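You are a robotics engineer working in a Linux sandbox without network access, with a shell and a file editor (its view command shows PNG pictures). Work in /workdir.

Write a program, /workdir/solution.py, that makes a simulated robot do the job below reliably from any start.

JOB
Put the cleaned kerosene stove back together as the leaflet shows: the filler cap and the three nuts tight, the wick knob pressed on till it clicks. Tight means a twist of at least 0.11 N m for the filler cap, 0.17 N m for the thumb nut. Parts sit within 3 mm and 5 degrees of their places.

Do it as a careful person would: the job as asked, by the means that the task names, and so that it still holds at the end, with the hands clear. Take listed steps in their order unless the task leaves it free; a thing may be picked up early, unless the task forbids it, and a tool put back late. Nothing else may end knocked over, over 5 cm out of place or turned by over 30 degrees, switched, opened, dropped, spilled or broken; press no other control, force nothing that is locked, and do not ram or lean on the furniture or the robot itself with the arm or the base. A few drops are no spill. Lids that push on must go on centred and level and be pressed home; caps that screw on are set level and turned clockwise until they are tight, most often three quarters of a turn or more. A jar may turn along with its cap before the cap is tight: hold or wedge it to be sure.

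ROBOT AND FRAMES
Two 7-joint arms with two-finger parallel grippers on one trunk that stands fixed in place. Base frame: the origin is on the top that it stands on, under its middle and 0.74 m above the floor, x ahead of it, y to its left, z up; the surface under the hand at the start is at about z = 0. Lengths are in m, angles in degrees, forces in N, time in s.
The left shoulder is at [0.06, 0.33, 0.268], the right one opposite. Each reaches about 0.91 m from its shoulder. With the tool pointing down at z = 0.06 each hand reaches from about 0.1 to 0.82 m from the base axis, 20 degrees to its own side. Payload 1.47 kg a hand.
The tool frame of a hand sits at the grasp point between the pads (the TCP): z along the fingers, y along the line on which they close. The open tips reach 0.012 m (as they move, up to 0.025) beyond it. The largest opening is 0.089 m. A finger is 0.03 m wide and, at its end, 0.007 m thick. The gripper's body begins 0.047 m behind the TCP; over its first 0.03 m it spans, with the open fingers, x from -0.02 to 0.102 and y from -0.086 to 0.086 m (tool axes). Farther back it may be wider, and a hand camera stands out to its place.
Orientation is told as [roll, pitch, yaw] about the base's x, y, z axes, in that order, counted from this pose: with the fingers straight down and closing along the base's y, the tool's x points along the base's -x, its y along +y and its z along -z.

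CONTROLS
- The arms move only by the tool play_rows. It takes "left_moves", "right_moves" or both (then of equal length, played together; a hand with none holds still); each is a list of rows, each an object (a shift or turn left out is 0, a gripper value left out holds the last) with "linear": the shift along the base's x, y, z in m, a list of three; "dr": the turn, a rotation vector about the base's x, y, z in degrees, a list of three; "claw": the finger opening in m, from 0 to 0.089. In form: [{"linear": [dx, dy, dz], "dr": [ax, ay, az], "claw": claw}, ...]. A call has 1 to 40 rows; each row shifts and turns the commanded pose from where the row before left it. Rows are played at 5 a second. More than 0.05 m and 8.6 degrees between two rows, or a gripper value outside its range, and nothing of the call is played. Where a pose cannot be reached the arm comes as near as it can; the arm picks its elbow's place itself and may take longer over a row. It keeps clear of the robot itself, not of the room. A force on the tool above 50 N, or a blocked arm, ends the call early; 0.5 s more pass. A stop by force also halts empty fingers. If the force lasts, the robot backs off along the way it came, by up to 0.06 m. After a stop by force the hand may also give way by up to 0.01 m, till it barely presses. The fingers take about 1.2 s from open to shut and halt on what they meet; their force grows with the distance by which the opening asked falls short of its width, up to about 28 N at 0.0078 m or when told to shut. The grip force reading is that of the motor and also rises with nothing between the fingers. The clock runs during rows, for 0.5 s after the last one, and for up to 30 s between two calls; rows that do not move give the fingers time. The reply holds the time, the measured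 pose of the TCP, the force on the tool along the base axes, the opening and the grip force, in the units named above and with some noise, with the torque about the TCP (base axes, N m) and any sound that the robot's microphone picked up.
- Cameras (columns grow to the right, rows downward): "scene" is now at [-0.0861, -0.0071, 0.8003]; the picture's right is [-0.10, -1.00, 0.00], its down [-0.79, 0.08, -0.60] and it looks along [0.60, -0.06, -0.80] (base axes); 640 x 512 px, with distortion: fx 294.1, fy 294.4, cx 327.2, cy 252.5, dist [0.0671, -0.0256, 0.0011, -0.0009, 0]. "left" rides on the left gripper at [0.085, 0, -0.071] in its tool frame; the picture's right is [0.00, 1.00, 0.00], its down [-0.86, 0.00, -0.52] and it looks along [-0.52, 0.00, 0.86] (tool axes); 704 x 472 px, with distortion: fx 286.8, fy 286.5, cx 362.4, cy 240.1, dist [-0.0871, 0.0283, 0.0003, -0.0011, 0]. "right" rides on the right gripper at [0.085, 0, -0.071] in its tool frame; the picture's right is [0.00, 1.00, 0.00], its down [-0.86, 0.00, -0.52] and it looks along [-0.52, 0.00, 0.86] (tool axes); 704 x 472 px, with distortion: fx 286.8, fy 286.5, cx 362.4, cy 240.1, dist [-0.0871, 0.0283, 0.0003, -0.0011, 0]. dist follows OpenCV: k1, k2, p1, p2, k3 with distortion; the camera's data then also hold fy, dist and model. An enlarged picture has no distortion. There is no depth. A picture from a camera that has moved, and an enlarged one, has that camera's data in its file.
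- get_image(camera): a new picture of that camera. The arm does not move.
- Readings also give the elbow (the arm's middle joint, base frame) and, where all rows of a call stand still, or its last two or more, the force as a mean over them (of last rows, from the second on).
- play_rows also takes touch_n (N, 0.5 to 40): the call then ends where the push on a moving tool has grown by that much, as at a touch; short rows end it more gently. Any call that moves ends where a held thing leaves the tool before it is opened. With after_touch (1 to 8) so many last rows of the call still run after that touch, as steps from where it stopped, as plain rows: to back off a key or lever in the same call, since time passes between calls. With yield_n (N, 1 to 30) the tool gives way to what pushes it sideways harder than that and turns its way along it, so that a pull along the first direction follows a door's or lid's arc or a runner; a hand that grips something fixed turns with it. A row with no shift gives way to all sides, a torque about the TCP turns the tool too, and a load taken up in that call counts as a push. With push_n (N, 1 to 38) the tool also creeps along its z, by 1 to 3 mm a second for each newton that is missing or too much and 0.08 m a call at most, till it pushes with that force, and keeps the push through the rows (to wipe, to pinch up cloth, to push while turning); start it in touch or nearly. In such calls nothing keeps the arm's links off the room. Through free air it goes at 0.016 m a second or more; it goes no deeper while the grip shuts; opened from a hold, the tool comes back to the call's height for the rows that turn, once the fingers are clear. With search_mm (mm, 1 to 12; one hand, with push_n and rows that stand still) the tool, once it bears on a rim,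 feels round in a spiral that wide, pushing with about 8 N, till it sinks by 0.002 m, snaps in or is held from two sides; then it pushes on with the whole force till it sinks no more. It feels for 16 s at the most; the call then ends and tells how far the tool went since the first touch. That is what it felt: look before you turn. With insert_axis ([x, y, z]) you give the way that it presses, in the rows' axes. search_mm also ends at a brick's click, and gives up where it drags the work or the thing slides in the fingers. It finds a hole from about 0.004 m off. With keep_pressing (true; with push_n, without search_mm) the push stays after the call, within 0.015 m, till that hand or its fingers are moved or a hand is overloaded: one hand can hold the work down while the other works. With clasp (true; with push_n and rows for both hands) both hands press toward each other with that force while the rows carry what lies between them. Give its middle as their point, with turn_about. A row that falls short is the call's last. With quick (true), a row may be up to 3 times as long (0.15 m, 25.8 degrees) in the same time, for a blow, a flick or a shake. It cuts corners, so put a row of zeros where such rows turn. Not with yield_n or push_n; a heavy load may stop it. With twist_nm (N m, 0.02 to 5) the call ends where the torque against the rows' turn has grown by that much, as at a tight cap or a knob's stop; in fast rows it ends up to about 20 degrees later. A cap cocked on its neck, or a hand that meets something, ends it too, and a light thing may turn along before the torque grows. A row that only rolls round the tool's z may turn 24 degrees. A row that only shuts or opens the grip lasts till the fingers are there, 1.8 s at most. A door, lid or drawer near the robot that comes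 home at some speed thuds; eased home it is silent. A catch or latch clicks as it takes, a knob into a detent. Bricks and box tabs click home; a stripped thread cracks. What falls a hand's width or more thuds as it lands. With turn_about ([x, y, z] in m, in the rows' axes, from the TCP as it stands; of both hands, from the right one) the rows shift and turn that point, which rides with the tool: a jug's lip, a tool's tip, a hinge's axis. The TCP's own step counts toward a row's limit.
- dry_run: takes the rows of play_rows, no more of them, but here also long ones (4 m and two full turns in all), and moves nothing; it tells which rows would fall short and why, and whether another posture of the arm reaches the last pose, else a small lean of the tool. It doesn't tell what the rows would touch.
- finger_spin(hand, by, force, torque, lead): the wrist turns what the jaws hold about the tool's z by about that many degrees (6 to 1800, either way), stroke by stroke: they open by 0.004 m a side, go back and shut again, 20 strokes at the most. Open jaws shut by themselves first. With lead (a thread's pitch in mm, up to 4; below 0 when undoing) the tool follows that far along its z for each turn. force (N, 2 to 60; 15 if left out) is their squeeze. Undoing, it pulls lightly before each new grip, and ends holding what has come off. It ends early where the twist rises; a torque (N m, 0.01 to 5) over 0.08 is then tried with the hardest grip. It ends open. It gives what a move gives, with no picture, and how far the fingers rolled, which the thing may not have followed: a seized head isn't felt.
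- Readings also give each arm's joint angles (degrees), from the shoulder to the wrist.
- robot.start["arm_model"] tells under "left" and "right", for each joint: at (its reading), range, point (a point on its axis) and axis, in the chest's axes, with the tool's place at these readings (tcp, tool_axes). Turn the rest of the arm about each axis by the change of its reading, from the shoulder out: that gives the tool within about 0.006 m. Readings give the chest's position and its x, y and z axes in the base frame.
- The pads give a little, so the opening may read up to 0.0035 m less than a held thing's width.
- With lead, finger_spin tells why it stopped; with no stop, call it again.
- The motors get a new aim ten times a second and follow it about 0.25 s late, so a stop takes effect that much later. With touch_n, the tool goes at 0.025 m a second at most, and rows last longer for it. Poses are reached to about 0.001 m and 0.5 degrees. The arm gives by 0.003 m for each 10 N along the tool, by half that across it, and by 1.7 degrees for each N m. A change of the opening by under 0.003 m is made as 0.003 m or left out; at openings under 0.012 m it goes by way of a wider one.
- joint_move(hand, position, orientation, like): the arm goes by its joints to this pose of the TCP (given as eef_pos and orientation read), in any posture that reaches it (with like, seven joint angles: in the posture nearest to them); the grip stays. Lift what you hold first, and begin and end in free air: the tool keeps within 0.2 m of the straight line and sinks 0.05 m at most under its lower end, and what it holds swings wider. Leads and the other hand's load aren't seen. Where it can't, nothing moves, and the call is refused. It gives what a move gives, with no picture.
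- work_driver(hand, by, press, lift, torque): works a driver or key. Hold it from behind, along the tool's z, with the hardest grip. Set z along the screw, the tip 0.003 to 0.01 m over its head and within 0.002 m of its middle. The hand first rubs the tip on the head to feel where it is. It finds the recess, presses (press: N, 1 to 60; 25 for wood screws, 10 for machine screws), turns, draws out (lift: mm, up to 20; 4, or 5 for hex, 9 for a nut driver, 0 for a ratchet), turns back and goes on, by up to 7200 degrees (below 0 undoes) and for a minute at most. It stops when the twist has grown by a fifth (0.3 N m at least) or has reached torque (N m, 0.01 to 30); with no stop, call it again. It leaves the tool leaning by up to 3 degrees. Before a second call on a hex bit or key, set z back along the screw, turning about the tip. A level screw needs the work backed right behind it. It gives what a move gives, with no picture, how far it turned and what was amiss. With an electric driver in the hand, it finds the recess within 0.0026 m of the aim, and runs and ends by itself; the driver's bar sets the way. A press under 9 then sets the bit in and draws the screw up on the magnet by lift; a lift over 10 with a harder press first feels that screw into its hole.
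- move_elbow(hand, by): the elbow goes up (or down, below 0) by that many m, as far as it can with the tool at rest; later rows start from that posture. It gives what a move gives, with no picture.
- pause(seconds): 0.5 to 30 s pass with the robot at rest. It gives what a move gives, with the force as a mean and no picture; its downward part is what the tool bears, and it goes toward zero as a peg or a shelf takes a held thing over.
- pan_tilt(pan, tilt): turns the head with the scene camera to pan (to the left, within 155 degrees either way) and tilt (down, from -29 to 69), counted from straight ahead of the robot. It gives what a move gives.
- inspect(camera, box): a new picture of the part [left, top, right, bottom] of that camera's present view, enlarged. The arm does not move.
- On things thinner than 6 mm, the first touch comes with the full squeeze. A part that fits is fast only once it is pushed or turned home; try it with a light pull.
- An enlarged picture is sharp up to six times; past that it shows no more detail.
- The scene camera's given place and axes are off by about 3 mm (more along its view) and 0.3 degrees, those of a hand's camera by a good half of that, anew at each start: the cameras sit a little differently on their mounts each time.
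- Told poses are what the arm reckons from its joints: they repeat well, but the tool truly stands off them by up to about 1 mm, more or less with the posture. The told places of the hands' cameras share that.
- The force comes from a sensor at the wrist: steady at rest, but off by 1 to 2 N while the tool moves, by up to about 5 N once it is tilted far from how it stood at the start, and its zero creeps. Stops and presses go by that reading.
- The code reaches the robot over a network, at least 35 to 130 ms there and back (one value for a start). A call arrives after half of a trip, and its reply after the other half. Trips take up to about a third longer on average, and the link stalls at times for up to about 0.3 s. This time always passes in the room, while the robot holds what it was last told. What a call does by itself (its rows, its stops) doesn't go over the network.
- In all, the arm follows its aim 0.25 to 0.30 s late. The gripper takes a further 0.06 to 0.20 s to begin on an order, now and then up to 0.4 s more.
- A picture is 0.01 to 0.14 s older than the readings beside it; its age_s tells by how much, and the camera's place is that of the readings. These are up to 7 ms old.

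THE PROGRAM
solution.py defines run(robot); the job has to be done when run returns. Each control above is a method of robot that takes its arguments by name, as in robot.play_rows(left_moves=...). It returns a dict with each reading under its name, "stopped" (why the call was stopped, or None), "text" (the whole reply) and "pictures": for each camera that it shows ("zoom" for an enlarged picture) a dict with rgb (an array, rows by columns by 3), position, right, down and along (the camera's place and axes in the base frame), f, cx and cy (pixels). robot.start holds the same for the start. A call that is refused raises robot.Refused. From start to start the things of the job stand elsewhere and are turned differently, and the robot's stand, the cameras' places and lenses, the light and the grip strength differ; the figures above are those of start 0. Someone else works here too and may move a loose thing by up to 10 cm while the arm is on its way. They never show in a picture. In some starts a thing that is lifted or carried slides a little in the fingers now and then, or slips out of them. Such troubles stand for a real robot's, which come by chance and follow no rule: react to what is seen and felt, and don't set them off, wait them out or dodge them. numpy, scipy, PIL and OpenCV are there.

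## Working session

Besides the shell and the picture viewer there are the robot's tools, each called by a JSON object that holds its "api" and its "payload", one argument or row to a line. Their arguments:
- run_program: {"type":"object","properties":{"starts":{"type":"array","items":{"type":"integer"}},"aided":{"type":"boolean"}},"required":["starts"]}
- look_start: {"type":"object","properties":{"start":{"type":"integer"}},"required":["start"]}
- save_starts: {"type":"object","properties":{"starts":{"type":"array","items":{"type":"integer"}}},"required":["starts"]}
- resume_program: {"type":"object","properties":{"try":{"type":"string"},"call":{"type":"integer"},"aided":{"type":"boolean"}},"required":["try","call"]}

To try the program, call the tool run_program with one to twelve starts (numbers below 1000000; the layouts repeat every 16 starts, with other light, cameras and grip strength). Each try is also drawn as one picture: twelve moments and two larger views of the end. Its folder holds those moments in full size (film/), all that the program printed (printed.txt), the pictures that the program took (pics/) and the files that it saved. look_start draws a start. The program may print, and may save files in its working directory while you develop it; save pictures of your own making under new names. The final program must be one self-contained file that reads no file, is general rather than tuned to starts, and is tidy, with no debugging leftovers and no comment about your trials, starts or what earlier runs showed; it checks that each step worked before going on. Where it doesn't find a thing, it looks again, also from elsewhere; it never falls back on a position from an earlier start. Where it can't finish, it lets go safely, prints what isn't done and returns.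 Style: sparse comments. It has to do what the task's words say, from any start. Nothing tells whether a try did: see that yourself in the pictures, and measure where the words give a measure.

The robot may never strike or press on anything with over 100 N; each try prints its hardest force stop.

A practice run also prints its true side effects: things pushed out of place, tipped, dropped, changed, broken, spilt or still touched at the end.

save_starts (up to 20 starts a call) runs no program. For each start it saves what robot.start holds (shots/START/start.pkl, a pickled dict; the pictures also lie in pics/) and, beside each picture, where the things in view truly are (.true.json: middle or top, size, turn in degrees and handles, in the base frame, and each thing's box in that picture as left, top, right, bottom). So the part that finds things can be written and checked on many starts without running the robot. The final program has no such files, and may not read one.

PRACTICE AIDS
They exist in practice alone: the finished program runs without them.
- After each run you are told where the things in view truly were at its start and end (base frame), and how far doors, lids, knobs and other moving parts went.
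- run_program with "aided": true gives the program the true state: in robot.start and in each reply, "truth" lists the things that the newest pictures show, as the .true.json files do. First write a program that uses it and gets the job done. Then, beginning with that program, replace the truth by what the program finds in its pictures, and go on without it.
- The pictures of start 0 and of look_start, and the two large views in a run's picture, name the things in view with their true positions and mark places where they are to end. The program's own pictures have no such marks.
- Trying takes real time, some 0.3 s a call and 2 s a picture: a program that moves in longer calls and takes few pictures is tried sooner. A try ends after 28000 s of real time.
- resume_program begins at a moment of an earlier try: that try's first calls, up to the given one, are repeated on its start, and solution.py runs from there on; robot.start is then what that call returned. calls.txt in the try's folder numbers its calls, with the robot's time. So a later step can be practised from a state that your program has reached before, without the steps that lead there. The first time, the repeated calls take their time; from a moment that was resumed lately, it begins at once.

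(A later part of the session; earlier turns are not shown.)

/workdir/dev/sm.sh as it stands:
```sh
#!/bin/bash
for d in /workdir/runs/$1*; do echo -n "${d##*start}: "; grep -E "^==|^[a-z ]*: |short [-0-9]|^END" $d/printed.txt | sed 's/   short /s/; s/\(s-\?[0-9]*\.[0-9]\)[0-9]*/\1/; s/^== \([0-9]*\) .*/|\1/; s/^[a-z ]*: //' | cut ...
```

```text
truly, at the start (base frame, m): kerosene stove tank middle [0.531, -0.084, 0.094], turned 6.0 degrees; wick ring middle [0.477, -0.485, 0.031], turned 1.0 degrees; wick guide middle [0.636, -0.5, 0.024], turned -23.0 degrees; inner flame tube middle [0.539, -0.261, 0.043], turned -23.0 degrees; outer flame tube middle [0.355, -0.299, 0.042], turned 153.0 degrees; stove chimney middle [0.349, -0.452, 0.059], turned 61.0 degrees; stove top plate middle [0.417, 0.323, 0.03], turned 88.0 degrees; spacer post middle [0.608, -0.415, 0.064], turned 90.0 degrees; spacer post middle [0.607, -0.345, 0.064], turned 90.0 degrees; spacer post middle [0.607, -0.275, 0.064], turned 90.0 degrees; filler cap middle [0.509, 0.125, 0.016], turned -106.0 degrees; wick knob middle [0.64, 0.354, 0.017], turned 57.0 degrees; thumb nut middle [0.406, 0.179, 0.015], turned 123.0 degrees; thumb nut middle [0.6, 0.236, 0.015], turned 66.0 degrees; thumb nut middle [0.562, 0.105, 0.009], turned -112.0 degrees; second stove board middle [0.499, 0.248, 0.009], turned 90.0 degrees
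truly, at the end (base frame, m): kerosene stove tank middle [0.531, -0.084, 0.094], turned 7.0 degrees; inner flame tube middle [0.532, -0.084, 0.135], turned -10.0 degrees; outer flame tube middle [0.531, -0.084, 0.132], turned -179.0 degrees; stove chimney middle [0.531, -0.083, 0.113], turned 122.0 degrees; stove top plate middle [0.532, -0.085, 0.189], turned 6.0 degrees; spacer post middle [0.611, -0.119, 0.116], turned 119.0 degrees; spacer post middle [0.521, 0.004, 0.116], turned -166.0 degrees; spacer post middle [0.46, -0.137, 0.116], turned 53.0 degrees; filler cap middle [0.541, -0.167, 0.07], turned -147.0 degrees; wick knob middle [0.599, -0.034, 0.073], turned 29.0 degrees; thumb nut middle [0.46, -0.136, 0.183], turned 139.0 degrees; thumb nut middle [0.521, 0.004, 0.183], turned 83.0 degrees; thumb nut middle [0.612, -0.119, 0.183], turned 95.0 degrees; first stove board middle [0.492, -0.36, 0.019], turned 90.0 degrees; second stove board middle [0.499, 0.248, 0.009], turned 90.0 degrees
 #971 r n3  [612.0, -118.3, 207.7] [-0.2, 0.2, -120.6] F [0.0, -0.3, 4.5] T [0.07, 0.13, 0.17] w 0.0236 27.9   
      off [-0.   0.5  0.6] [0.3 0.1 0.7]
  #972 r n3  [612.0, -118.3, 207.7] [-0.2, 0.2, -122.1] F [0.9, 0.2, 4.2] T [-0.06, 0.12, 0.21] w 0.024 28.1   
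      off [-0.   0.5  0.6] [0.3 0.1 0.7]
  #973 r n3  [612.0, -118.2, 207.6] [-0.1, 0.2, -123.6] F [1.4, 0.0, 3.9] T [-0.06, 0.11, 0.28] w 0.024 28.0   
      off [-0.   0.6  0.5] [ 0.2 -0.   0.7]
   nip [0.11 0.12 0.11 0.1  0.09 0.09 0.03 0.03 0.17 0.21 0.28]
  #974 r n1  [612.0, -118.4, 207.0] [-0.1, 0.2, -124.1] F [1.1, -0.3, 1.8] T [0.04, 0.19, 0.0] w 0.034 0.1   
   tightened 13 190 2127 True
      TRUE kerosene stove tank [0.531, -0.084, 0.094] 7.0 0 [0.0, 0.187]
      TRUE thumb nut [0.46, -0.136, 0.183] 139.0 0 [0.176, 0.19]
      TRUE thumb nut [0.521, 0.004, 0.183] 83.0 0 [0.176, 0.19]
      TRUE thumb nut [0.612, -0.119, 0.183] 95.0 0 [0.176, 0.19]
  #976 r n3 {'touch_n': 18} [611.4, -118.8, 219.2] [-0.1, 0.2, -124.1] F [1.3, -0.1, 1.5] T [0.0, 0.21, 0.0] w 0.034 0.0   
  #977 r n3  [611.8, -118.5, 244.2] [-0.1, 0.2, -124.1] F [1.0, 0.3, 1.5] T [-0.06, 0.15, 0.0] w 0.034 0.0   
    fit NUT [978, 979] d [ 0.375 -0.215 -0.127] r [ 0.233 -0.404  0.004] sway [-0.  0.  0.] sup [0.88, 0.75]
   sits [ 0.326 -0.244 -0.127] 0.5 0.85 0.55
REPORT thumb nut: [0 0 0] t0/0
STATE 14 call 980
  #981 r n4  [611.9, -118.8, 329.9] [-0.1, 0.2, -124.1] F [1.0, 0.2, 1.0] T [-0.04, 0.15, 0.0] w 0.034 0.1   
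  #982 r n25  [420.8, -480.3, 329.5] [0.1, -35.0, 74.4] F [0.9, 0.0, 1.4] T [-0.13, 0.19, 0.07] w 0.0888 0.0   
END []

start 70: the program ran to its end; ended at 1789 s after 1083 calls; force stops 1, the hardest at 50 N; side effects: none; picture: runs/020_start70/film.png
truly, at the start (base frame, m): kerosene stove tank middle [0.608, 0.014, 0.094], turned -10.0 degrees; wick ring middle [0.63, -0.459, 0.031], turned 26.0 degrees; wick guide middle [0.525, -0.193, 0.027], turned 154.0 degrees; inner flame tube middle [0.594, -0.312, 0.043], turned -79.0 degrees; outer flame tube middle [0.433, -0.268, 0.042], turned 121.0 degrees; stove chimney middle [0.48, -0.445, 0.061], turned -106.0 degrees; stove top plate middle [0.51, 0.392, 0.025], turned -16.0 degrees; spacer post middle [0.675, -0.379, 0.064], turned 91.0 degrees; spacer post middle [0.674, -0.309, 0.064], turned 91.0 degrees; spacer post middle [0.672, -0.239, 0.064], turned 91.0 degrees; filler cap middle [0.59, 0.208, 0.016], turned -5.0 degrees; wick knob middle [0.677, 0.414, 0.017], turned 81.0 degrees; thumb nut middle [0.653, 0.247, 0.015], turned 81.0 degrees; thumb nut middle [0.666, 0.318, 0.015], turned 175.0 degrees; thumb nut middle [0.67, 0.357, 0.015], turned 81.0 degrees; stove leaflet middle [0.259, 0.028, 0.133], turned 88.0 degrees
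truly, at the end (base frame, m): kerosene stove tank middle [0.608, 0.017, 0.094], turned -9.0 degrees; wick ring middle [0.609, 0.017, 0.083], turned 49.0 degrees; wick guide middle [0.608, 0.017, 0.079], turned 176.0 degrees; inner flame tube middle [0.609, 0.017, 0.135], turned -16.0 degrees; outer flame tube middle [0.608, 0.017, 0.132], turned 121.0 degrees; stove chimney middle [0.609, 0.017, 0.113], turned -38.0 degrees; stove top plate middle [0.608, 0.017, 0.189], turned 111.0 degrees; spacer post middle [0.526, -0.015, 0.116], turned -172.0 degrees; spacer post middle [0.677, -0.038, 0.116], turned -1.0 degrees; spacer post middle [0.622, 0.103, 0.116], turned 65.0 degrees; filler cap middle [0.596, -0.066, 0.07], turned -50.0 degrees; wick knob middle [0.686, 0.048, 0.073], turned 47.0 degrees; thumb nut middle [0.526, -0.015, 0.183], turned 88.0 degrees; thumb nut middle [0.621, 0.104, 0.183], turned 139.0 degrees; thumb nut middle [0.677, -0.038, 0.183], turned 65.0 degrees; second stove board middle [0.541, 0.321, 0.009], turned 81.0 degrees
 hardest at 50 N 
      off [-0.4  0.1  1.4] [-0.2  0.   0.9]
  #1074 r n3  [675.7, -40.2, 208.0] [0.1, 9.7, -122.5] F [-3.6, -0.3, 1.1] T [-0.16, -0.07, 0.27] w 0.0244 28.2  stops so far: 3, the hardest at 50 N 
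      off [-0.2  0.5  1.2] [-0.3  0.1  0.7]
   nip [0.17 0.26]
  #1075 r n1  [675.7, -40.2, 207.9] [0.1, 9.6, -122.5] F [-0.2, 0.8, -1.0] T [-0.08, -0.05, -0.02] w 0.0336 0.0  stops so far: 3, the hardest at 50 N 
      off [-0.2  0.5  1.1] [-0.4  0.1  0.7]
   tightened 21 120 2094 True
      TRUE kerosene stove tank [0.608, 0.017, 0.094] -9.0 0 [0.0, 0.187]
      TRUE thumb nut [0.526, -0.015, 0.183] 88.0 0 [0.176, 0.19]
      TRUE thumb nut [0.621, 0.104, 0.183] 139.0 0 [0.176, 0.19]
      TRUE thumb nut [0.677, -0.038, 0.183] 65.0 0 [0.176, 0.19]
  #1077 r n3 {'touch_n': 18} [676.4, -40.6, 218.5] [0.1, 9.6, -123.0] F [-0.1, 0.4, -1.7] T [-0.02, -0.05, -0.02] w 0.0336 0.1  stops so far: 3, the hardest at 50 N 
  #1078 r n3  [676.2, -40.1, 244.2] [0.2, 9.6, -123.0] F [0.5, 0.7, -1.5] T [-0.06, 0.05, 0.0] w 0.0336 0.1  stops so far: 3, the hardest at 50 N 
    fit NUT [1079, 1080] d [ 0.231 -0.369 -0.73 ] r [-0.347 -0.678 -0.008] sway [-0.  0.  0.] sup [0.85, 0.74]
   sits [ 0.148 -0.326 -0.73 ] 0.8 0.81 0.51
REPORT thumb nut: [1 0 0] t0/0
STATE 14 call 1081
  #1082 r n6  [657.0, -49.2, 329.9] [0.1, 10.0, -123.0] F [-0.1, 0.6, -1.3] T [-0.06, -0.04, -0.01] w 0.0336 0.0  stops so far: 3, the hardest at 50 N 
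  #1083 r n26  [419.8, -479.2, 330.0] [-0.1, -35.0, 69.3] F [-0.1, 0.8, -2.6] T [0.11, -0.1, -0.04] w 0.0888 0.1  stops so far: 3, the hardest at 50 N 
END []

start 71: the program ran to its end; ended at 1209 s after 762 calls; force stops 0; side effects: ks nut0 is still touched; picture: runs/020_start71/film.png
truly, at the start (base frame, m): kerosene stove tank middle [0.528, 0.046, 0.094], turned 83.0 degrees; wick ring middle [0.695, -0.376, 0.031], turned 84.0 degrees; wick guide middle [0.615, -0.177, 0.027], turned -63.0 degrees; inner flame tube middle [0.603, -0.268, 0.043], turned 94.0 degrees; outer flame tube middle [0.491, -0.231, 0.042], turned 61.0 degrees; stove chimney middle [0.466, -0.348, 0.061], turned 0.0 degrees; stove top plate middle [0.476, 0.331, 0.035], turned -95.0 degrees; spacer post middle [0.691, -0.317, 0.064], turned 94.0 degrees; spacer post middle [0.686, -0.247, 0.064], turned 94.0 degrees; spacer post middle [0.681, -0.177, 0.064], turned 94.0 degrees; filler cap middle [0.641, 0.224, 0.016], turned -143.0 degrees; wick knob middle [0.646, 0.443, 0.017], turned -177.0 degrees; thumb nut middle [0.701, 0.211, 0.01], turned 66.0 degrees; thumb nut middle [0.655, 0.342, 0.015], turned -96.0 degrees; thumb nut middle [0.672, 0.401, 0.015], turned 90.0 degrees; stove leaflet middle [0.228, 0.16, 0.133], turned 90.0 degrees
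truly, at the end (base frame, m): kerosene stove tank middle [0.528, 0.046, 0.094], turned 83.0 degrees; wick ring middle [0.529, 0.046, 0.083], turned 123.0 degrees; wick guide middle [0.529, 0.046, 0.079], turned 163.0 degrees; inner flame tube middle [0.529, 0.047, 0.135], turned 127.0 degrees; outer flame tube middle [0.528, 0.047, 0.132], turned 76.0 degrees; stove chimney middle [0.528, 0.046, 0.113], turned 131.0 degrees; stove top plate middle [0.529, 0.046, 0.189], turned -157.0 degrees; spacer post middle [0.442, 0.056, 0.116], turned 133.0 degrees; spacer post middle [0.581, 0.117, 0.116], turned -110.0 degrees; spacer post middle [0.563, -0.035, 0.116], turned 91.0 degrees; filler cap middle [0.612, 0.036, 0.07], turned -140.0 degrees; wick knob middle [0.495, 0.123, 0.073], turned 108.0 degrees; thumb nut middle [0.497, -0.102, 0.213], turned -112.0 degrees; thumb nut middle [0.655, 0.342, 0.015], turned -96.0 degrees; thumb nut middle [0.672, 0.401, 0.015], turned 90.0 degrees; first stove board middle [0.573, -0.27, 0.019], turned 94.0 degrees
.2, 0.6] T [-0.05, -0.09, -0.04] w 0.0247 27.9  hardest press of base, trunk or arm so far: 50 N | stops so far: 1 
   elbow 0.103 0.103 [  48.7   47.6  -66.8   84.5 -110.2  -94.2  175.5]
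thumb nut: the hand fell short of its goal
  #759 r n7  [497.1, -116.5, 237.0] [-27.2, -14.8, 164.9] F [-0.4, -0.3, 1.2] T [-0.08, -0.09, -0.03] w 0.0247 27.8  hardest press of base, trunk or arm so far: 50 N | stops so far: 1 
  #760 r n0 {'hand': 'right', 'by': 0.1} [497.1, -116.5, 237.0] [-27.2, -14.8, 164.9] F [-0.4, -0.1, 0.8] T [-0.08, -0.07, -0.03] w 0.0247 28.2  hardest press of base, trunk or arm so far: 50 N | stops so far: 1 
   elbow 0.103 0.103 [  48.7   47.6  -66.8   84.5 -110.2  -94.2  175.5]
  #761 r n7  [497.1, -116.5, 237.0] [-27.2, -14.8, 164.9] F [-0.5, -0.4, 0.9] T [-0.04, -0.09, -0.04] w 0.0247 27.4  hardest press of base, trunk or arm so far: 50 N | stops so far: 1 
  #762 r n0 {'hand': 'right', 'by': 0.1} [497.1, -116.5, 237.0] [-27.2, -14.8, 164.9] F [-0.2, -0.4, 0.8] T [-0.05, -0.05, -0.02] w 0.0247 27.6  hardest press of base, trunk or arm so far: 50 N | stops so far: 1 
   elbow 0.103 0.103 [  48.7   47.6  -66.8   84.5 -110.2  -94.2  175.5]
thumb nut: the hand fell short of its goal
Traceback (most recent call last):
  File "solution.py", line 1640, in run
    job.attempt(job.parts[k].name, job.install, job.parts[k])
    ~~~~~~~~~~~^^^^^^^^^^^^^^^^^^^^^^^^^^^^^^^^^^^^^^^^^^^^^^
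  File "solution.py", line 1476, in attempt
    raise GiveUp(f"{name}: failed seven times")
<run_path>.GiveUp: thumb nut: failed seven times

END ['thumb nut', 'thumb nut', 'thumb nut']

start 72: the program ran to its end; ended at 1813 s after 1006 calls; force stops 0; side effects: none; picture: runs/020_start72/film.png
truly, at the start (base frame, m): kerosene stove tank middle [0.486, 0.07, 0.094], turned 101.0 degrees; wick ring middle [0.553, -0.25, 0.031], turned -84.0 degrees; wick guide middle [0.544, -0.134, 0.027], turned 74.0 degrees; inner flame tube middle [0.633, -0.337, 0.043], turned 15.0 degrees; outer flame tube middle [0.37, -0.129, 0.042], turned -80.0 degrees; stove chimney middle [0.442, -0.328, 0.061], turned 91.0 degrees; stove top plate middle [0.466, 0.408, 0.035], turned 85.0 degrees; spacer post middle [0.615, -0.27, 0.064], turned 90.0 degrees; spacer post middle [0.615, -0.2, 0.064], turned 90.0 degrees; spacer post middle [0.615, -0.13, 0.064], turned 90.0 degrees; filler cap middle [0.606, 0.282, 0.016], turned 85.0 degrees; wick knob middle [0.625, 0.508, 0.017], turned 85.0 degrees; thumb nut middle [0.612, 0.339, 0.015], turned 85.0 degrees; thumb nut middle [0.508, 0.254, 0.007], turned -96.0 degrees; thumb nut middle [0.546, 0.543, 0.011], turned -117.0 degrees; stove leaflet middle [0.188, -0.02, 0.133], turned 94.0 degrees
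truly, at the end (base frame, m): kerosene stove tank middle [0.486, 0.07, 0.094], turned 101.0 degrees; wick ring middle [0.486, 0.07, 0.083], turned -103.0 degrees; wick guide middle [0.486, 0.07, 0.079], turned -45.0 degrees; inner flame tube middle [0.486, 0.069, 0.135], turned 105.0 degrees; outer flame tube middle [0.486, 0.07, 0.132], turned -83.0 degrees; stove chimney middle [0.486, 0.071, 0.113], turned 144.0 degrees; stove top plate middle [0.487, 0.07, 0.189], turned -19.0 degrees; spacer post middle [0.399, 0.053, 0.116], turned -151.0 degrees; spacer post middle [0.543, 0.003, 0.116], turned 119.0 degrees; spacer post middle [0.515, 0.153, 0.116], turned -155.0 degrees; filler cap middle [0.569, 0.086, 0.07], turned 173.0 degrees; wick knob middle [0.431, 0.133, 0.073], turned 16.0 degrees; thumb nut middle [0.4, 0.053, 0.183], turned 70.0 degrees; thumb nut middle [0.544, 0.003, 0.183], turned -136.0 degrees; thumb nut middle [0.515, 0.153, 0.183], turned -174.0 degrees; second stove board middle [0.496, 0.405, 0.009], turned 85.0 degrees
[0.15, 0.31, 0.09] w 0.0243 27.9   
  #995 l n3  [515.1, 153.3, 208.7] [-0.1, 0.1, -111.3] F [0.2, 0.6, 3.9] T [0.02, 0.11, 0.21] w 0.0248 27.9   
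      off [0.  0.  1.6] [0.1 0.1 0.5]
  #996 l n3  [515.0, 153.3, 208.7] [0.1, -0.1, -112.7] F [1.0, 0.0, 4.2] T [0.03, 0.15, 0.21] w 0.0248 27.7   
      off [-0.1  0.   1.6] [-0.1 -0.1  0.6]
  #997 l n3  [515.0, 153.2, 208.6] [0.1, 0.0, -114.0] F [0.3, 0.6, 4.9] T [0.05, 0.3, 0.22] w 0.0248 27.6   
      off [-0.1 -0.1  1.5] [-0.  -0.1  0.8]
   nip [0.23 0.23 0.24]
  #998 l n1  [515.0, 153.2, 207.7] [0.1, 0.0, -114.5] F [1.3, -0.4, 1.7] T [0.03, 0.17, -0.02] w 0.0339 0.0   
   tightened 11 220 2426 True
      TRUE kerosene stove tank [0.486, 0.07, 0.094] 101.0 0 [0.0, 0.187]
      TRUE thumb nut [0.4, 0.053, 0.183] 70.0 0 [0.176, 0.19]
      TRUE thumb nut [0.544, 0.003, 0.183] -136.0 0 [0.176, 0.19]
      TRUE thumb nut [0.515, 0.153, 0.183] -174.0 0 [0.176, 0.19]
  #1000 l n3 {'touch_n': 18} [515.1, 153.3, 219.7] [0.1, 0.0, -114.5] F [1.2, -0.7, 2.0] T [0.07, 0.15, -0.02] w 0.0339 0.0   
  #1001 l n3  [514.6, 152.7, 244.8] [0.0, -0.2, -114.5] F [1.4, -0.1, 1.6] T [-0.01, 0.17, -0.02] w 0.0339 0.0   
    fit NUT [1002, 1003] d [0.366 0.3   0.853] r [ 0.899 -0.275 -0.001] sway [ 0. -0.  0.] sup [0.84, 0.8]
   sits [0.332 0.19  0.852] 0.9 0.82 0.42
REPORT thumb nut: [0 0 0] t0/0
STATE 14 call 1004
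  #1005 l n4  [515.1, 153.4, 329.8] [0.0, -0.2, -114.5] F [1.5, -0.2, 1.7] T [0.0, 0.19, -0.02] w 0.0339 0.1   
  #1006 l n10  [419.7, 479.8, 329.5] [-0.1, -35.2, -80.9] F [1.5, -0.9, 2.3] T [0.29, 0.18, -0.13] w 0.0888 0.0   
END []

start 74: the program ran to its end; ended at 1767 s after 1057 calls; force stops 0; side effects: none; picture: runs/020_start74/film.png
truly, at the start (base frame, m): kerosene stove tank middle [0.532, 0.015, 0.094], turned -83.0 degrees; wick ring middle [0.653, -0.412, 0.031], turned -95.0 degrees; wick guide middle [0.555, -0.171, 0.027], turned -49.0 degrees; inner flame tube middle [0.537, -0.325, 0.043], turned 136.0 degrees; outer flame tube middle [0.442, -0.31, 0.042], turned -56.0 degrees; stove chimney middle [0.469, -0.44, 0.061], turned 75.0 degrees; stove top plate middle [0.482, 0.367, 0.031], turned 161.0 degrees; spacer post middle [0.658, -0.356, 0.064], turned 92.0 degrees; spacer post middle [0.656, -0.286, 0.064], turned 92.0 degrees; spacer post middle [0.653, -0.216, 0.064], turned 92.0 degrees; filler cap middle [0.504, 0.191, 0.016], turned -86.0 degrees; wick knob middle [0.651, 0.402, 0.017], turned 89.0 degrees; thumb nut middle [0.595, 0.171, 0.015], turned 35.0 degrees; thumb nut middle [0.677, 0.242, 0.011], turned -154.0 degrees; thumb nut middle [0.679, 0.325, 0.011], turned 173.0 degrees; first stove board middle [0.541, -0.305, 0.019], turned 92.0 degrees
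truly, at the end (base frame, m): kerosene stove tank middle [0.532, 0.016, 0.094], turned -83.0 degrees; wick ring middle [0.532, 0.015, 0.083], turned 45.0 degrees; wick guide middle [0.531, 0.015, 0.079], turned -36.0 degrees; inner flame tube middle [0.533, 0.016, 0.135], turned 173.0 degrees; outer flame tube middle [0.531, 0.016, 0.132], turned 26.0 degrees; stove chimney middle [0.532, 0.016, 0.113], turned 99.0 degrees; stove top plate middle [0.533, 0.016, 0.189], turned 157.0 degrees; spacer post middle [0.498, -0.066, 0.116], turned 54.0 degrees; spacer post middle [0.479, 0.086, 0.116], turned 88.0 degrees; spacer post middle [0.62, 0.026, 0.116], turned 66.0 degrees; filler cap middle [0.449, 0.005, 0.07], turned -138.0 degrees; wick knob middle [0.583, -0.051, 0.073], turned 26.0 degrees; thumb nut middle [0.479, 0.086, 0.183], turned -13.0 degrees; thumb nut middle [0.62, 0.027, 0.183], turned -143.0 degrees; thumb nut middle [0.498, -0.065, 0.183], turned -177.0 degrees; first stove board middle [0.541, -0.305, 0.019], turned 92.0 degrees
0245 27.9   
  #1045 l n3  [619.3, 26.6, 208.3] [-0.1, 0.0, -140.3] F [-1.5, 0.2, 3.3] T [0.12, 0.0, 0.1] w 0.0239 28.0   
  #1046 l n3  [619.3, 26.6, 208.3] [-0.1, 0.0, -141.7] F [-1.4, -0.2, 3.1] T [0.12, -0.03, 0.13] w 0.0236 27.7   
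  #1047 l n3  [619.3, 26.6, 208.3] [-0.1, 0.1, -143.2] F [-0.8, -0.6, 3.0] T [0.14, -0.06, 0.15] w 0.0239 27.5   
  #1048 l n3  [619.4, 26.7, 208.2] [-0.1, 0.1, -144.6] F [-0.9, -0.2, 3.0] T [0.01, 0.0, 0.24] w 0.0239 28.0   
   nip [0.04 0.   0.12 0.15 0.17 0.26]
  #1049 l n1  [619.1, 26.3, 207.3] [-0.1, 0.1, -145.1] F [-0.5, -0.1, 0.0] T [0.02, -0.08, -0.02] w 0.0341 0.1   
   tightened 10 210 2112 True
      TRUE kerosene stove tank [0.532, 0.016, 0.094] -83.0 0 [0.0, 0.187]
      TRUE thumb nut [0.479, 0.086, 0.183] -13.0 0 [0.176, 0.19]
      TRUE thumb nut [0.62, 0.027, 0.183] -143.0 0 [0.176, 0.19]
      TRUE thumb nut [0.498, -0.065, 0.183] -177.0 0 [0.176, 0.19]
  #1051 l n3 {'touch_n': 18} [619.2, 26.9, 218.9] [0.0, 0.1, -145.1] F [-0.5, -0.5, 0.0] T [0.09, -0.07, -0.02] w 0.0341 0.1   
  #1052 l n3  [618.1, 26.1, 244.2] [0.0, 0.1, -145.1] F [-0.6, -0.5, 0.1] T [0.09, -0.08, -0.02] w 0.0341 0.1   
    fit NUT [1053, 1054] d [-0.088 -0.476 -0.087] r [-0.924  0.923  0.013] sway [0. 0. 0.] sup [0.86, 0.53]
   sits [ 0.025 -0.363 -0.089] 1.3 0.73 0.48
REPORT thumb nut: [-1 -1  0] t0/0
STATE 14 call 1055
  #1056 l n6  [603.0, 34.5, 330.2] [0.0, 0.1, -145.1] F [-0.3, -0.3, 0.3] T [0.04, -0.03, -0.01] w 0.0341 0.0   
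  #1057 l n13  [419.9, 480.4, 330.3] [0.0, -34.9, -76.5] F [-0.4, -0.7, 0.5] T [0.14, -0.06, 0.06] w 0.0883 0.0   
END []

start 76: the program ran to its end; ended at 2212 s after 1286 calls; force stops 0; side effects: none; picture: runs/020_start76/film.png
truly, at the start (base frame, m): kerosene stove tank middle [0.621, -0.073, 0.094], turned 105.0 degrees; wick ring middle [0.671, -0.472, 0.031], turned -28.0 degrees; wick guide middle [0.566, -0.486, 0.027], turned 57.0 degrees; inner flame tube middle [0.623, -0.352, 0.043], turned 104.0 degrees; outer flame tube middle [0.398, -0.379, 0.04], turned -87.0 degrees; stove chimney middle [0.422, -0.497, 0.058], turned -90.0 degrees; stove top plate middle [0.538, 0.25, 0.035], turned 91.0 degrees; spacer post middle [0.674, -0.416, 0.064], turned 94.0 degrees; spacer post middle [0.67, -0.346, 0.064], turned 94.0 degrees; spacer post middle [0.665, -0.276, 0.064], turned 94.0 degrees; filler cap middle [0.686, 0.109, 0.013], turned 161.0 degrees; wick knob middle [0.601, 0.408, 0.013], turned -15.0 degrees; thumb nut middle [0.691, 0.197, 0.015], turned 91.0 degrees; thumb nut middle [0.606, 0.107, 0.01], turned -36.0 degrees; thumb nut middle [0.689, 0.309, 0.015], turned 91.0 degrees
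truly, at the end (base frame, m): kerosene stove tank middle [0.622, -0.076, 0.094], turned 103.0 degrees; inner flame tube middle [0.623, -0.076, 0.135], turned 152.0 degrees; outer flame tube middle [0.623, -0.075, 0.132], turned -48.0 degrees; stove chimney middle [0.622, -0.076, 0.113], turned -38.0 degrees; stove top plate middle [0.623, -0.076, 0.189], turned 103.0 degrees; spacer post middle [0.537, -0.096, 0.116], turned 48.0 degrees; spacer post middle [0.648, 0.008, 0.116], turned 130.0 degrees; spacer post middle [0.683, -0.141, 0.116], turned 169.0 degrees; filler cap middle [0.704, -0.057, 0.07], turned -132.0 degrees; wick knob middle [0.565, -0.015, 0.073], turned 165.0 degrees; thumb nut middle [0.537, -0.096, 0.183], turned 109.0 degrees; thumb nut middle [0.682, -0.14, 0.183], turned 125.0 degrees; thumb nut middle [0.648, 0.008, 0.183], turned 99.0 degrees; first stove board middle [0.556, -0.368, 0.019], turned 94.0 degrees; second stove board middle [0.568, 0.251, 0.009], turned 91.0 degrees
4] [-0.1, 0.1, -123.3] F [0.0, -1.5, 0.2] T [0.19, 0.25, -0.06] w 0.024 27.4   
  #1275 r n3  [682.9, -139.5, 207.4] [0.0, 0.1, -126.0] F [0.1, -1.6, 0.1] T [0.16, 0.17, 0.12] w 0.0235 27.9   
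  #1276 r n3  [683.0, -139.5, 207.4] [-0.1, 0.1, -127.3] F [0.8, -1.3, -0.2] T [0.2, 0.22, 0.13] w 0.0235 28.0   
  #1277 r n3  [683.1, -139.4, 207.4] [-0.1, 0.1, -128.9] F [1.1, -1.1, -0.5] T [0.06, -0.03, 0.2] w 0.024 27.8   
   nip [ 0.18  0.14  0.11  0.15  0.11  0.09  0.06  0.02 -0.02  0.16  0.17  0.24]
  #1278 r n1  [683.1, -139.4, 207.3] [-0.1, 0.2, -129.4] F [0.4, -1.0, -0.6] T [0.12, 0.08, -0.03] w 0.0341 0.1   
   tightened 16 190 2210 True
      TRUE kerosene stove tank [0.622, -0.076, 0.094] 103.0 0 [0.0, 0.187]
      TRUE thumb nut [0.537, -0.096, 0.183] 109.0 0 [0.176, 0.19]
      TRUE thumb nut [0.682, -0.14, 0.183] 125.0 0 [0.176, 0.19]
      TRUE thumb nut [0.648, 0.008, 0.183] 99.0 0 [0.176, 0.19]
  #1280 r n3 {'touch_n': 18} [683.3, -139.3, 219.6] [0.0, 0.2, -129.4] F [0.4, -1.3, -0.2] T [0.18, 0.09, -0.04] w 0.0341 0.0   
  #1281 r n3  [682.9, -139.8, 243.3] [-0.1, 0.2, -129.4] F [0.4, -1.3, -0.4] T [0.17, 0.09, -0.04] w 0.0341 0.1   
    fit NUT [1282, 1283] d [-0.149 -0.093 -0.121] r [-0.771 -0.315  0.003] sway [0. 0. 0.] sup [0.86, 0.86]
   sits [-0.188  0.001 -0.122] 0.8 0.86 0.5
REPORT thumb nut: [1 0 0] t0/0
STATE 14 call 1284
  #1285 r n6  [651.2, -149.1, 330.0] [-0.1, 0.1, -129.4] F [0.4, -1.0, 0.1] T [0.14, 0.09, -0.03] w 0.0341 0.0   
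  #1286 r n26  [421.1, -480.6, 330.6] [-0.2, -35.2, 63.6] F [0.1, -0.8, -0.2] T [0.11, 0.04, 0.02] w 0.0884 0.1   
END []

start 77: the program ran to its end; ended at 1661 s after 966 calls; force stops 0; side effects: none; picture: runs/020_start77/film.png
truly, at the start (base frame, m): kerosene stove tank middle [0.513, -0.064, 0.094], turned 103.0 degrees; wick ring middle [0.668, -0.469, 0.031], turned -41.0 degrees; wick guide middle [0.424, -0.33, 0.027], turned 4.0 degrees; inner flame tube middle [0.528, -0.32, 0.043], turned -109.0 degrees; outer flame tube middle [0.412, -0.253, 0.042], turned -83.0 degrees; stove chimney middle [0.502, -0.514, 0.06], turned 180.0 degrees; stove top plate middle [0.52, 0.245, 0.035], turned 90.0 degrees; spacer post middle [0.654, -0.405, 0.064], turned 95.0 degrees; spacer post middle [0.648, -0.335, 0.064], turned 95.0 degrees; spacer post middle [0.641, -0.265, 0.064], turned 95.0 degrees; filler cap middle [0.681, 0.327, 0.016], turned -138.0 degrees; wick knob middle [0.678, 0.275, 0.017], turned -163.0 degrees; thumb nut middle [0.672, 0.189, 0.015], turned 90.0 degrees; thumb nut middle [0.459, 0.101, 0.009], turned 21.0 degrees; thumb nut middle [0.571, 0.388, 0.01], turned 40.0 degrees; stove leaflet middle [0.213, -0.053, 0.133], turned 90.0 degrees
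truly, at the end (base frame, m): kerosene stove tank middle [0.513, -0.064, 0.094], turned 103.0 degrees; wick ring middle [0.514, -0.064, 0.083], turned 28.0 degrees; wick guide middle [0.513, -0.064, 0.079], turned 69.0 degrees; inner flame tube middle [0.514, -0.064, 0.135], turned -73.0 degrees; outer flame tube middle [0.514, -0.064, 0.132], turned -74.0 degrees; stove chimney middle [0.513, -0.064, 0.113], turned -51.0 degrees; stove top plate middle [0.514, -0.064, 0.189], turned 103.0 degrees; spacer post middle [0.427, -0.083, 0.116], turned -169.0 degrees; spacer post middle [0.573, -0.128, 0.116], turned 177.0 degrees; spacer post middle [0.539, 0.021, 0.116], turned 117.0 degrees; filler cap middle [0.595, -0.045, 0.07], turned -124.0 degrees; wick knob middle [0.456, -0.003, 0.073], turned 158.0 degrees; thumb nut middle [0.539, 0.02, 0.183], turned 107.0 degrees; thumb nut middle [0.428, -0.084, 0.183], turned -78.0 degrees; thumb nut middle [0.573, -0.128, 0.183], turned -74.0 degrees; first stove board middle [0.534, -0.361, 0.019], turned 95.0 degrees
r n3  [573.4, -128.8, 207.6] [-0.4, 0.0, -106.3] F [-5.1, -1.2, 1.3] T [0.15, -0.16, -0.01] w 0.024 27.8   
  #955 r n3  [573.4, -128.4, 207.5] [-0.2, 0.0, -109.0] F [-4.5, -1.3, 1.1] T [0.14, -0.13, 0.13] w 0.024 27.4   
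  #956 r n3  [573.5, -128.3, 207.5] [-0.3, 0.0, -110.2] F [-4.2, -1.0, 0.9] T [0.15, -0.17, 0.17] w 0.0237 27.2   
  #957 r n3  [573.5, -128.1, 207.5] [-0.3, -0.1, -111.6] F [-4.5, -1.2, 1.3] T [0.12, -0.16, 0.27] w 0.024 27.7   
   nip [ 0.13  0.07  0.08  0.05 -0.01  0.13  0.17  0.27]
  #958 r n1  [574.4, -128.4, 207.3] [0.2, 0.1, -112.2] F [-1.0, -0.9, 0.6] T [0.14, -0.15, 0.0] w 0.0339 0.2   
   tightened 16 190 2154 True
      TRUE kerosene stove tank [0.513, -0.064, 0.094] 103.0 0 [0.0, 0.187]
      TRUE thumb nut [0.539, 0.02, 0.183] 107.0 0 [0.176, 0.19]
      TRUE thumb nut [0.428, -0.084, 0.183] -78.0 0 [0.176, 0.19]
      TRUE thumb nut [0.573, -0.128, 0.183] -74.0 0 [0.176, 0.19]
  #960 r n3 {'touch_n': 18} [574.2, -128.4, 219.6] [0.2, 0.1, -112.2] F [-0.8, -1.0, 0.5] T [0.15, -0.14, 0.0] w 0.0339 0.1   
  #961 r n3  [573.9, -128.6, 244.2] [0.2, 0.1, -112.2] F [-1.0, -0.9, 0.3] T [0.15, -0.16, 0.01] w 0.0339 0.0   
    fit NUT [962, 963] d [-0.422 -0.955 -1.285] r [-1.227 -0.016  0.003] sway [0. 0. 0.] sup [0.77, 0.74]
   sits [-0.424 -0.805 -1.287] 1.2 0.76 0.64
REPORT thumb nut: [ 1 -1  0] t0/0
STATE 14 call 964
  #965 r n4  [574.0, -128.6, 330.2] [0.2, 0.1, -112.2] F [-1.1, -0.9, 0.4] T [0.13, -0.17, 0.0] w 0.0339 0.0   
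  #966 r n26  [420.6, -479.3, 329.7] [-0.1, -35.2, 77.1] F [-1.0, -0.7, 0.3] T [0.06, -0.15, -0.1] w 0.0888 0.1   
END []

start 78: the program ran to its end; ended at 1770 s after 1027 calls; force stops 0; side effects: none; picture: runs/020_start78/film.png
truly, at the start (base frame, m): kerosene stove tank middle [0.573, -0.066, 0.094], turned -174.0 degrees; wick ring middle [0.567, -0.53, 0.028], turned 48.0 degrees; wick guide middle [0.568, -0.262, 0.027], turned -59.0 degrees; inner flame tube middle [0.548, -0.352, 0.043], turned 19.0 degrees; outer flame tube middle [0.462, -0.261, 0.042], turned -104.0 degrees; stove chimney middle [0.426, -0.482, 0.061], turned 11.0 degrees; stove top plate middle [0.462, 0.37, 0.03], turned 160.0 degrees; spacer post middle [0.626, -0.439, 0.064], turned 86.0 degrees; spacer post middle [0.631, -0.369, 0.064], turned 86.0 degrees; spacer post middle [0.636, -0.3, 0.064], turned 86.0 degrees; filler cap middle [0.652, 0.157, 0.016], turned 85.0 degrees; wick knob middle [0.67, 0.383, 0.017], turned 85.0 degrees; thumb nut middle [0.687, 0.211, 0.01], turned 65.0 degrees; thumb nut middle [0.663, 0.27, 0.015], turned 85.0 degrees; thumb nut middle [0.667, 0.326, 0.015], turned 85.0 degrees; stove leaflet middle [0.229, -0.106, 0.133], turned 90.0 degrees
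truly, at the end (base frame, m): kerosene stove tank middle [0.573, -0.065, 0.094], turned -174.0 degrees; wick guide middle [0.574, -0.066, 0.079], turned -108.0 degrees; inner flame tube middle [0.573, -0.066, 0.135], turned 39.0 degrees; outer flame tube middle [0.573, -0.065, 0.132], turned -75.0 degrees; stove chimney middle [0.573, -0.065, 0.113], turned 130.0 degrees; stove top plate middle [0.573, -0.065, 0.189], turned 66.0 degrees; spacer post middle [0.644, -0.013, 0.116], turned 52.0 degrees; spacer post middle [0.582, -0.153, 0.116], turned 106.0 degrees; spacer post middle [0.493, -0.03, 0.116], turned 58.0 degrees; filler cap middle [0.564, 0.018, 0.07], turned -171.0 degrees; wick knob middle [0.505, -0.115, 0.073], turned 115.0 degrees; thumb nut middle [0.582, -0.153, 0.183], turned 58.0 degrees; thumb nut middle [0.492, -0.03, 0.183], turned 78.0 degrees; thumb nut middle [0.644, -0.014, 0.183], turned 68.0 degrees; first stove board middle [0.515, -0.376, 0.019], turned 86.0 degrees; second stove board middle [0.541, 0.28, 0.009], turned 85.0 degrees
  0.   1.7] [0.2 0.3 0.5]
  #1017 r n3  [581.6, -153.7, 208.8] [-0.4, -0.1, -122.6] F [-3.4, 1.0, 3.4] T [-0.07, 0.11, 0.19] w 0.024 27.7   
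      off [-0.5  0.   1.7] [0.1 0.4 0.8]
  #1018 r n3  [581.6, -153.7, 208.7] [-0.4, -0.1, -124.1] F [-3.8, 0.7, 3.3] T [-0.05, 0.03, 0.25] w 0.024 27.6   
      off [-0.5  0.   1.6] [0.1 0.4 0.8]
   nip [ 0.04 -0.    0.08  0.11  0.12  0.19  0.13  0.12  0.19  0.19  0.25]
  #1019 r n1  [581.6, -153.7, 208.6] [-0.4, -0.1, -124.1] F [-0.4, 0.7, -0.4] T [-0.09, -0.04, 0.0] w 0.0339 0.2   
      off [-0.5  0.   1.5] [0.1 0.4 0.8]
   tightened 11 190 2111 True
      TRUE kerosene stove tank [0.573, -0.065, 0.094] -174.0 0 [0.0, 0.187]
      TRUE thumb nut [0.582, -0.153, 0.183] 58.0 0 [0.176, 0.19]
      TRUE thumb nut [0.492, -0.03, 0.183] 78.0 0 [0.176, 0.19]
      TRUE thumb nut [0.644, -0.014, 0.183] 68.0 0 [0.176, 0.19]
  #1021 r n3 {'touch_n': 18} [581.9, -154.1, 219.5] [0.0, 0.2, -124.6] F [0.1, 0.5, 0.0] T [-0.07, 0.02, -0.01] w 0.0339 0.0   
  #1022 r n3  [582.5, -154.1, 244.4] [-0.2, 0.1, -124.6] F [-0.3, 0.6, 0.2] T [-0.09, -0.04, 0.0] w 0.0339 0.0   
    fit NUT [1023, 1024] d [-0.467 -1.113 -0.901] r [-0.81  -0.212 -0.001] sway [-0. -0.  0.] sup [0.81, 0.92]
   sits [-0.493 -1.014 -0.902] 0.8 0.86 0.6
REPORT thumb nut: [ 0 -1  0] t0/0
STATE 14 call 1025
  #1026 r n4  [581.6, -154.2, 329.9] [-0.2, 0.1, -124.6] F [-0.3, 0.3, -0.3] T [-0.05, -0.04, 0.0] w 0.0339 0.0   
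  #1027 r n26  [421.6, -480.2, 329.9] [0.0, -35.0, 69.6] F [0.4, 0.6, 0.1] T [-0.05, 0.06, -0.06] w 0.089 0.0   
      off [ 1.6 -0.2 -0.1] [-0.   0.  -0.1]
END []

start 79: the program ran to its end; ended at 1734 s after 1029 calls; force stops 0; side effects: none; picture: runs/020_start79/film.png
truly, at the start (base frame, m): kerosene stove tank middle [0.502, -0.063, 0.094], turned 84.0 degrees; wick ring middle [0.572, -0.506, 0.029], turned 61.0 degrees; wick guide middle [0.543, -0.242, 0.027], turned 161.0 degrees; inner flame tube middle [0.491, -0.536, 0.021], turned 16.0 degrees; outer flame tube middle [0.438, -0.251, 0.042], turned 56.0 degrees; stove chimney middle [0.418, -0.398, 0.061], turned 152.0 degrees; stove top plate middle [0.52, 0.319, 0.025], turned 1.0 degrees; spacer post middle [0.656, -0.41, 0.064], turned 94.0 degrees; spacer post middle [0.651, -0.34, 0.064], turned 94.0 degrees; spacer post middle [0.646, -0.271, 0.064], turned 94.0 degrees; filler cap middle [0.545, 0.106, 0.013], turned -146.0 degrees; wick knob middle [0.671, 0.38, 0.017], turned 59.0 degrees; thumb nut middle [0.627, 0.103, 0.009], turned -37.0 degrees; thumb nut middle [0.686, 0.171, 0.015], turned 93.0 degrees; thumb nut middle [0.692, 0.323, 0.015], turned -132.0 degrees; stove leaflet middle [0.234, 0.025, 0.133], turned 80.0 degrees
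truly, at the end (base frame, m): kerosene stove tank middle [0.502, -0.062, 0.094], turned 85.0 degrees; wick ring middle [0.502, -0.062, 0.083], turned 143.0 degrees; wick guide middle [0.503, -0.061, 0.079], turned 127.0 degrees; inner flame tube middle [0.502, -0.062, 0.135], turned 72.0 degrees; outer flame tube middle [0.502, -0.062, 0.132], turned 71.0 degrees; stove chimney middle [0.503, -0.062, 0.113], turned -155.0 degrees; stove top plate middle [0.503, -0.063, 0.189], turned -35.0 degrees; spacer post middle [0.552, 0.011, 0.116], turned 167.0 degrees; spacer post middle [0.415, -0.055, 0.116], turned -166.0 degrees; spacer post middle [0.54, -0.142, 0.116], turned 77.0 degrees; filler cap middle [0.586, -0.068, 0.07], turned 140.0 degrees; wick knob middle [0.466, 0.014, 0.073], turned -13.0 degrees; thumb nut middle [0.54, -0.141, 0.183], turned -40.0 degrees; thumb nut middle [0.414, -0.055, 0.183], turned 100.0 degrees; thumb nut middle [0.552, 0.011, 0.183], turned -135.0 degrees; first stove board middle [0.537, -0.363, 0.019], turned 94.0 degrees
 [ 0.2 -0.1  0.8]
  #1018 r n3  [539.6, -141.8, 207.9] [0.2, 0.3, -121.6] F [1.9, -0.4, 1.4] T [0.11, -0.22, 0.25] w 0.0247 27.8   
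      off [ 0.2 -0.   0.8] [ 0.1 -0.3  0.7]
  #1019 r n3  [539.5, -142.0, 207.8] [0.0, 0.3, -123.0] F [3.1, -0.2, 0.2] T [0.04, -0.13, 0.23] w 0.0247 27.7   
      off [ 0.1 -0.2  0.7] [ 0.3 -0.2  0.8]
  #1020 r n3  [539.7, -141.9, 207.8] [-0.1, -0.3, -124.8] F [0.1, -0.2, 0.3] T [-0.06, -0.22, 0.29] w 0.0247 28.2   
   nip [0.21 0.18 0.21 0.2  0.18 0.24]
  #1021 r n1  [539.5, -141.7, 207.6] [-0.1, -0.3, -125.3] F [-0.8, 0.0, 0.0] T [0.03, -0.14, 0.06] w 0.0341 0.0   
   tightened 13 170 2116 True
      TRUE kerosene stove tank [0.502, -0.062, 0.094] 85.0 0 [0.0, 0.187]
      TRUE thumb nut [0.54, -0.141, 0.183] -40.0 0 [0.176, 0.19]
      TRUE thumb nut [0.414, -0.055, 0.183] 100.0 0 [0.176, 0.19]
      TRUE thumb nut [0.552, 0.011, 0.183] -135.0 0 [0.176, 0.19]
  #1023 r n3 {'touch_n': 18} [539.2, -141.9, 219.5] [-0.1, -0.3, -125.3] F [-0.8, -0.1, 0.0] T [0.05, -0.15, 0.06] w 0.0341 0.1   
  #1024 r n3  [539.6, -141.8, 244.1] [0.1, -0.1, -125.3] F [-0.7, -0.1, 0.0] T [0.04, -0.12, 0.06] w 0.0341 0.1   
    fit NUT [1025, 1026] d [-0.293  1.167  0.7  ] r [ 0.451 -0.089  0.001] sway [-0. -0.  0.] sup [0.94, 0.45]
   sits [-0.304  1.112  0.7  ] 0.5 0.7 0.49
REPORT thumb nut: [-1 -1  0] t0/0
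STATE 14 call 1027
  #1028 r n4  [539.5, -142.0, 330.1] [0.1, -0.1, -125.3] F [-0.6, 0.0, -0.3] T [0.03, -0.12, 0.05] w 0.0341 0.2   
  #1029 r n24  [420.3, -480.9, 329.9] [-0.3, -34.7, 79.2] F [-1.1, 0.1, -0.6] T [0.06, -0.14, -0.06] w 0.0889 0.1   
END []
```

```bash
cd /workdir/dev; ./sm.sh 020; for d in ../runs/020*; do echo -n "${d##*start} heard: "; grep -o "heard:[^|]*" $d/printed.txt | cut -c7-30 | sort | uniq -c | tr '\n' ';' | tr -s ' '; echo -n " leant: "; grep -o "leant on something, up to [0-9]*" $d/printed.txt | awk '{printf "%s ",$NF}'; echo -n " elbow: $(grep -c '^   elbow' $d/printed.txt)"; echo; done; for d in ../runs/020*; do echo -n "${d##*start}: "; grep tightened $d/printed.txt | cut -c14- | tr '\n' ';'; echo; done
```

```text
64: |0 s2.0 |1 s8.0 |2 s0.2 |3 s0.1 |4 s0.4 |5 s0.3 |6 s-0.2 |7 s-0.1 |8 s0.3 |9 s-0.1 |10 s-0.0 |11 s6.2 |12 s6.0 |13 s6.3 it does not come tight END []  
65: |0 s2.9 |1 s5.4 |2 s0.2 |3 s0.0 |4 s-0.1 |5 s0.0 |6 s-0.0 |7 s1.1 |8 s0.2 |9 s0.1 |10 s-0.0 |11 s6.0 |12 s6.4 |13 it is no longer there s5.8 END []  
66: |0 s2.0 |1 s6.0 |2 s0.0 |3 s0.3 |4 s0.1 |5 s0.1 |6 s0.0 |7 s0.3 |8 s-0.4 |9 s-0.5 |10 s-0.2 |11 s6.0 |12 s5.8 |13 s6.2 END []  
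69: |0 s1.9 |1 s5.9 |2 s-0.1 |3 s0.0 |4 s-0.1 |5 s0.3 |6 s0.0 |7 s-0.1 |8 s0.5 |9 s-0.0 |10 s0.0 |11 s6.6 |12 s5.8 |13 s6.1 END []  
70: |0 s1.6 it has not clicked it has not clicked it has not clicked |1 s5.8 |2 s0.6 |3 s0.4 |4 s0.2 |5 s0.1 |6 s0.2 |7 s0.1 |8 s0.1 |9 s0.3 |10 s-0.1 |11 s5.7 |12 s4.6 |13 s6.5 END []  
71: |0 s1.3 |1 s5.6 |2 s0.2 |3 s0.1 |4 s0.2 |5 s0.3 |6 s0.6 |7 s-0.2 |8 s-0.0 |9 s-0.2 |10 it slipped out of the fingers s-0.0 |11 it slipped out of the fingers the hand fell short of its goal the hand fell short of its goal the hand fell short of its goal the hand fell short of its goal the hand fell short of its goal the hand fell short of its goal END ['thumb nut', 'thumb nut', 'thumb nu 
72: |0 s2.6 |1 s5.8 |2 s-0.1 |3 s2.9 |4 s4.6 |5 s0.0 |6 s-0.5 |7 s-0.5 |8 s-0.4 |9 s0.4 |10 s-0.0 |11 s5.7 |12 s5.9 it does not come tight |13 s5.9 END []  
74: |0 s1.8 |1 the fingers met something beside it the fingers met something beside it no hand can take it where it lies s6.3 |2 s0.3 |3 s0.3 |4 s-0.0 |5 s0.2 |6 s-0.1 |7 s0.2 |8 s0.0 |9 s-0.1 |10 s0.5 |11 s5.9 |12 s5.9 |13 it slipped out of the fingers s6.5 END []  
76: |0 s1.8 |1 s5.8 |2 s-0.1 |3 s0.0 |4 s-0.1 |5 s0.0 |6 s0.0 |7 s-0.3 |8 s-0.0 |9 s-0.1 |10 s0.0 |11 it slipped out of the fingers s5.8 |12 s5.8 |13 s4.9 END []  
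77: |0 s1.3 |1 s5.7 |2 s-0.0 |3 s0.0 |4 s0.2 |5 s0.2 |6 s-0.0 |7 s-0.4 |8 s-0.0 |9 s-0.1 |10 s0.2 |11 s6.0 |12 s5.9 |13 s5.6 END []  
78: |0 s2.0 |1 s5.7 |2 s0.2 |3 s0.4 |4 s0.1 |5 s0.2 |6 s0.3 |7 s0.4 |8 s0.3 |9 s-0.3 |10 s0.0 |11 s6.9 |12 s6.4 |13 s5.9 END []  
79: |0 s1.8 |1 s5.4 |2 s0.3 |3 s0.0 |4 s0.6 |5 s0.5 |6 s0.0 |7 s0.2 |8 s103.6 |9 s0.0 |10 s0.3 |11 s5.3 |12 s6.5 |13 s5.9 END []  
64 heard:  1 snap ; leant: 6 14 6 8 5 5  elbow: 49
65 heard:  1 snap ; leant: 10 19 19 14 6  elbow: 14
66 heard:  1 snap ; leant:  elbow: 21
69 heard:  1 snap ; leant:  elbow: 17
70 heard:  1 snap ; leant:  elbow: 8
71 heard:  1 snap ; leant: 38 33 36 36 45 50 4  elbow: 37
72 heard:  1 snap ; leant:  elbow: 17
74 heard:  1 snap ; leant:  elbow: 19
76 heard:  1 snap ; leant:  elbow: 21
77 heard:  1 snap ; leant:  elbow: 9
78 heard:  1 snap ; leant:  elbow: 23
79 heard:  1 snap ; leant:  elbow: 15
64: 12 150 725 True;18 120 2114 True;10 210 2103 True;13 230 3219 False;1 230 30 True;
65: 5 150 753 True;13 200 2233 True;13 190 2104 True;10 210 2097 True;
66: 8 150 782 True;11 220 2230 True;10 210 2105 True;11 220 2259 True;
69: 8 120 746 True;15 140 2102 True;11 220 2222 True;13 190 2127 True;
70: 8 120 715 True;12 180 2163 True;11 200 2222 True;21 120 2094 True;
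71: 14 170 842 True;
72: 5 140 712 True;10 220 2220 True;13 230 3220 False;1 180 30 True;11 220 2426 True;
74: 14 90 748 True;10 220 2203 True;13 160 2102 True;10 210 2112 True;
76: 41 20 715 True;9 230 2088 True;10 220 2204 True;16 190 2210 True;
77: 5 140 721 True;10 210 2110 True;9 230 2095 True;16 190 2154 True;
78: 12 70 726 True;9 240 2115 True;17 130 2223 True;11 190 2111 True;
79: 10 90 721 True;13 220 2247 True;12 230 2560 True;13 170 2116 True;
```

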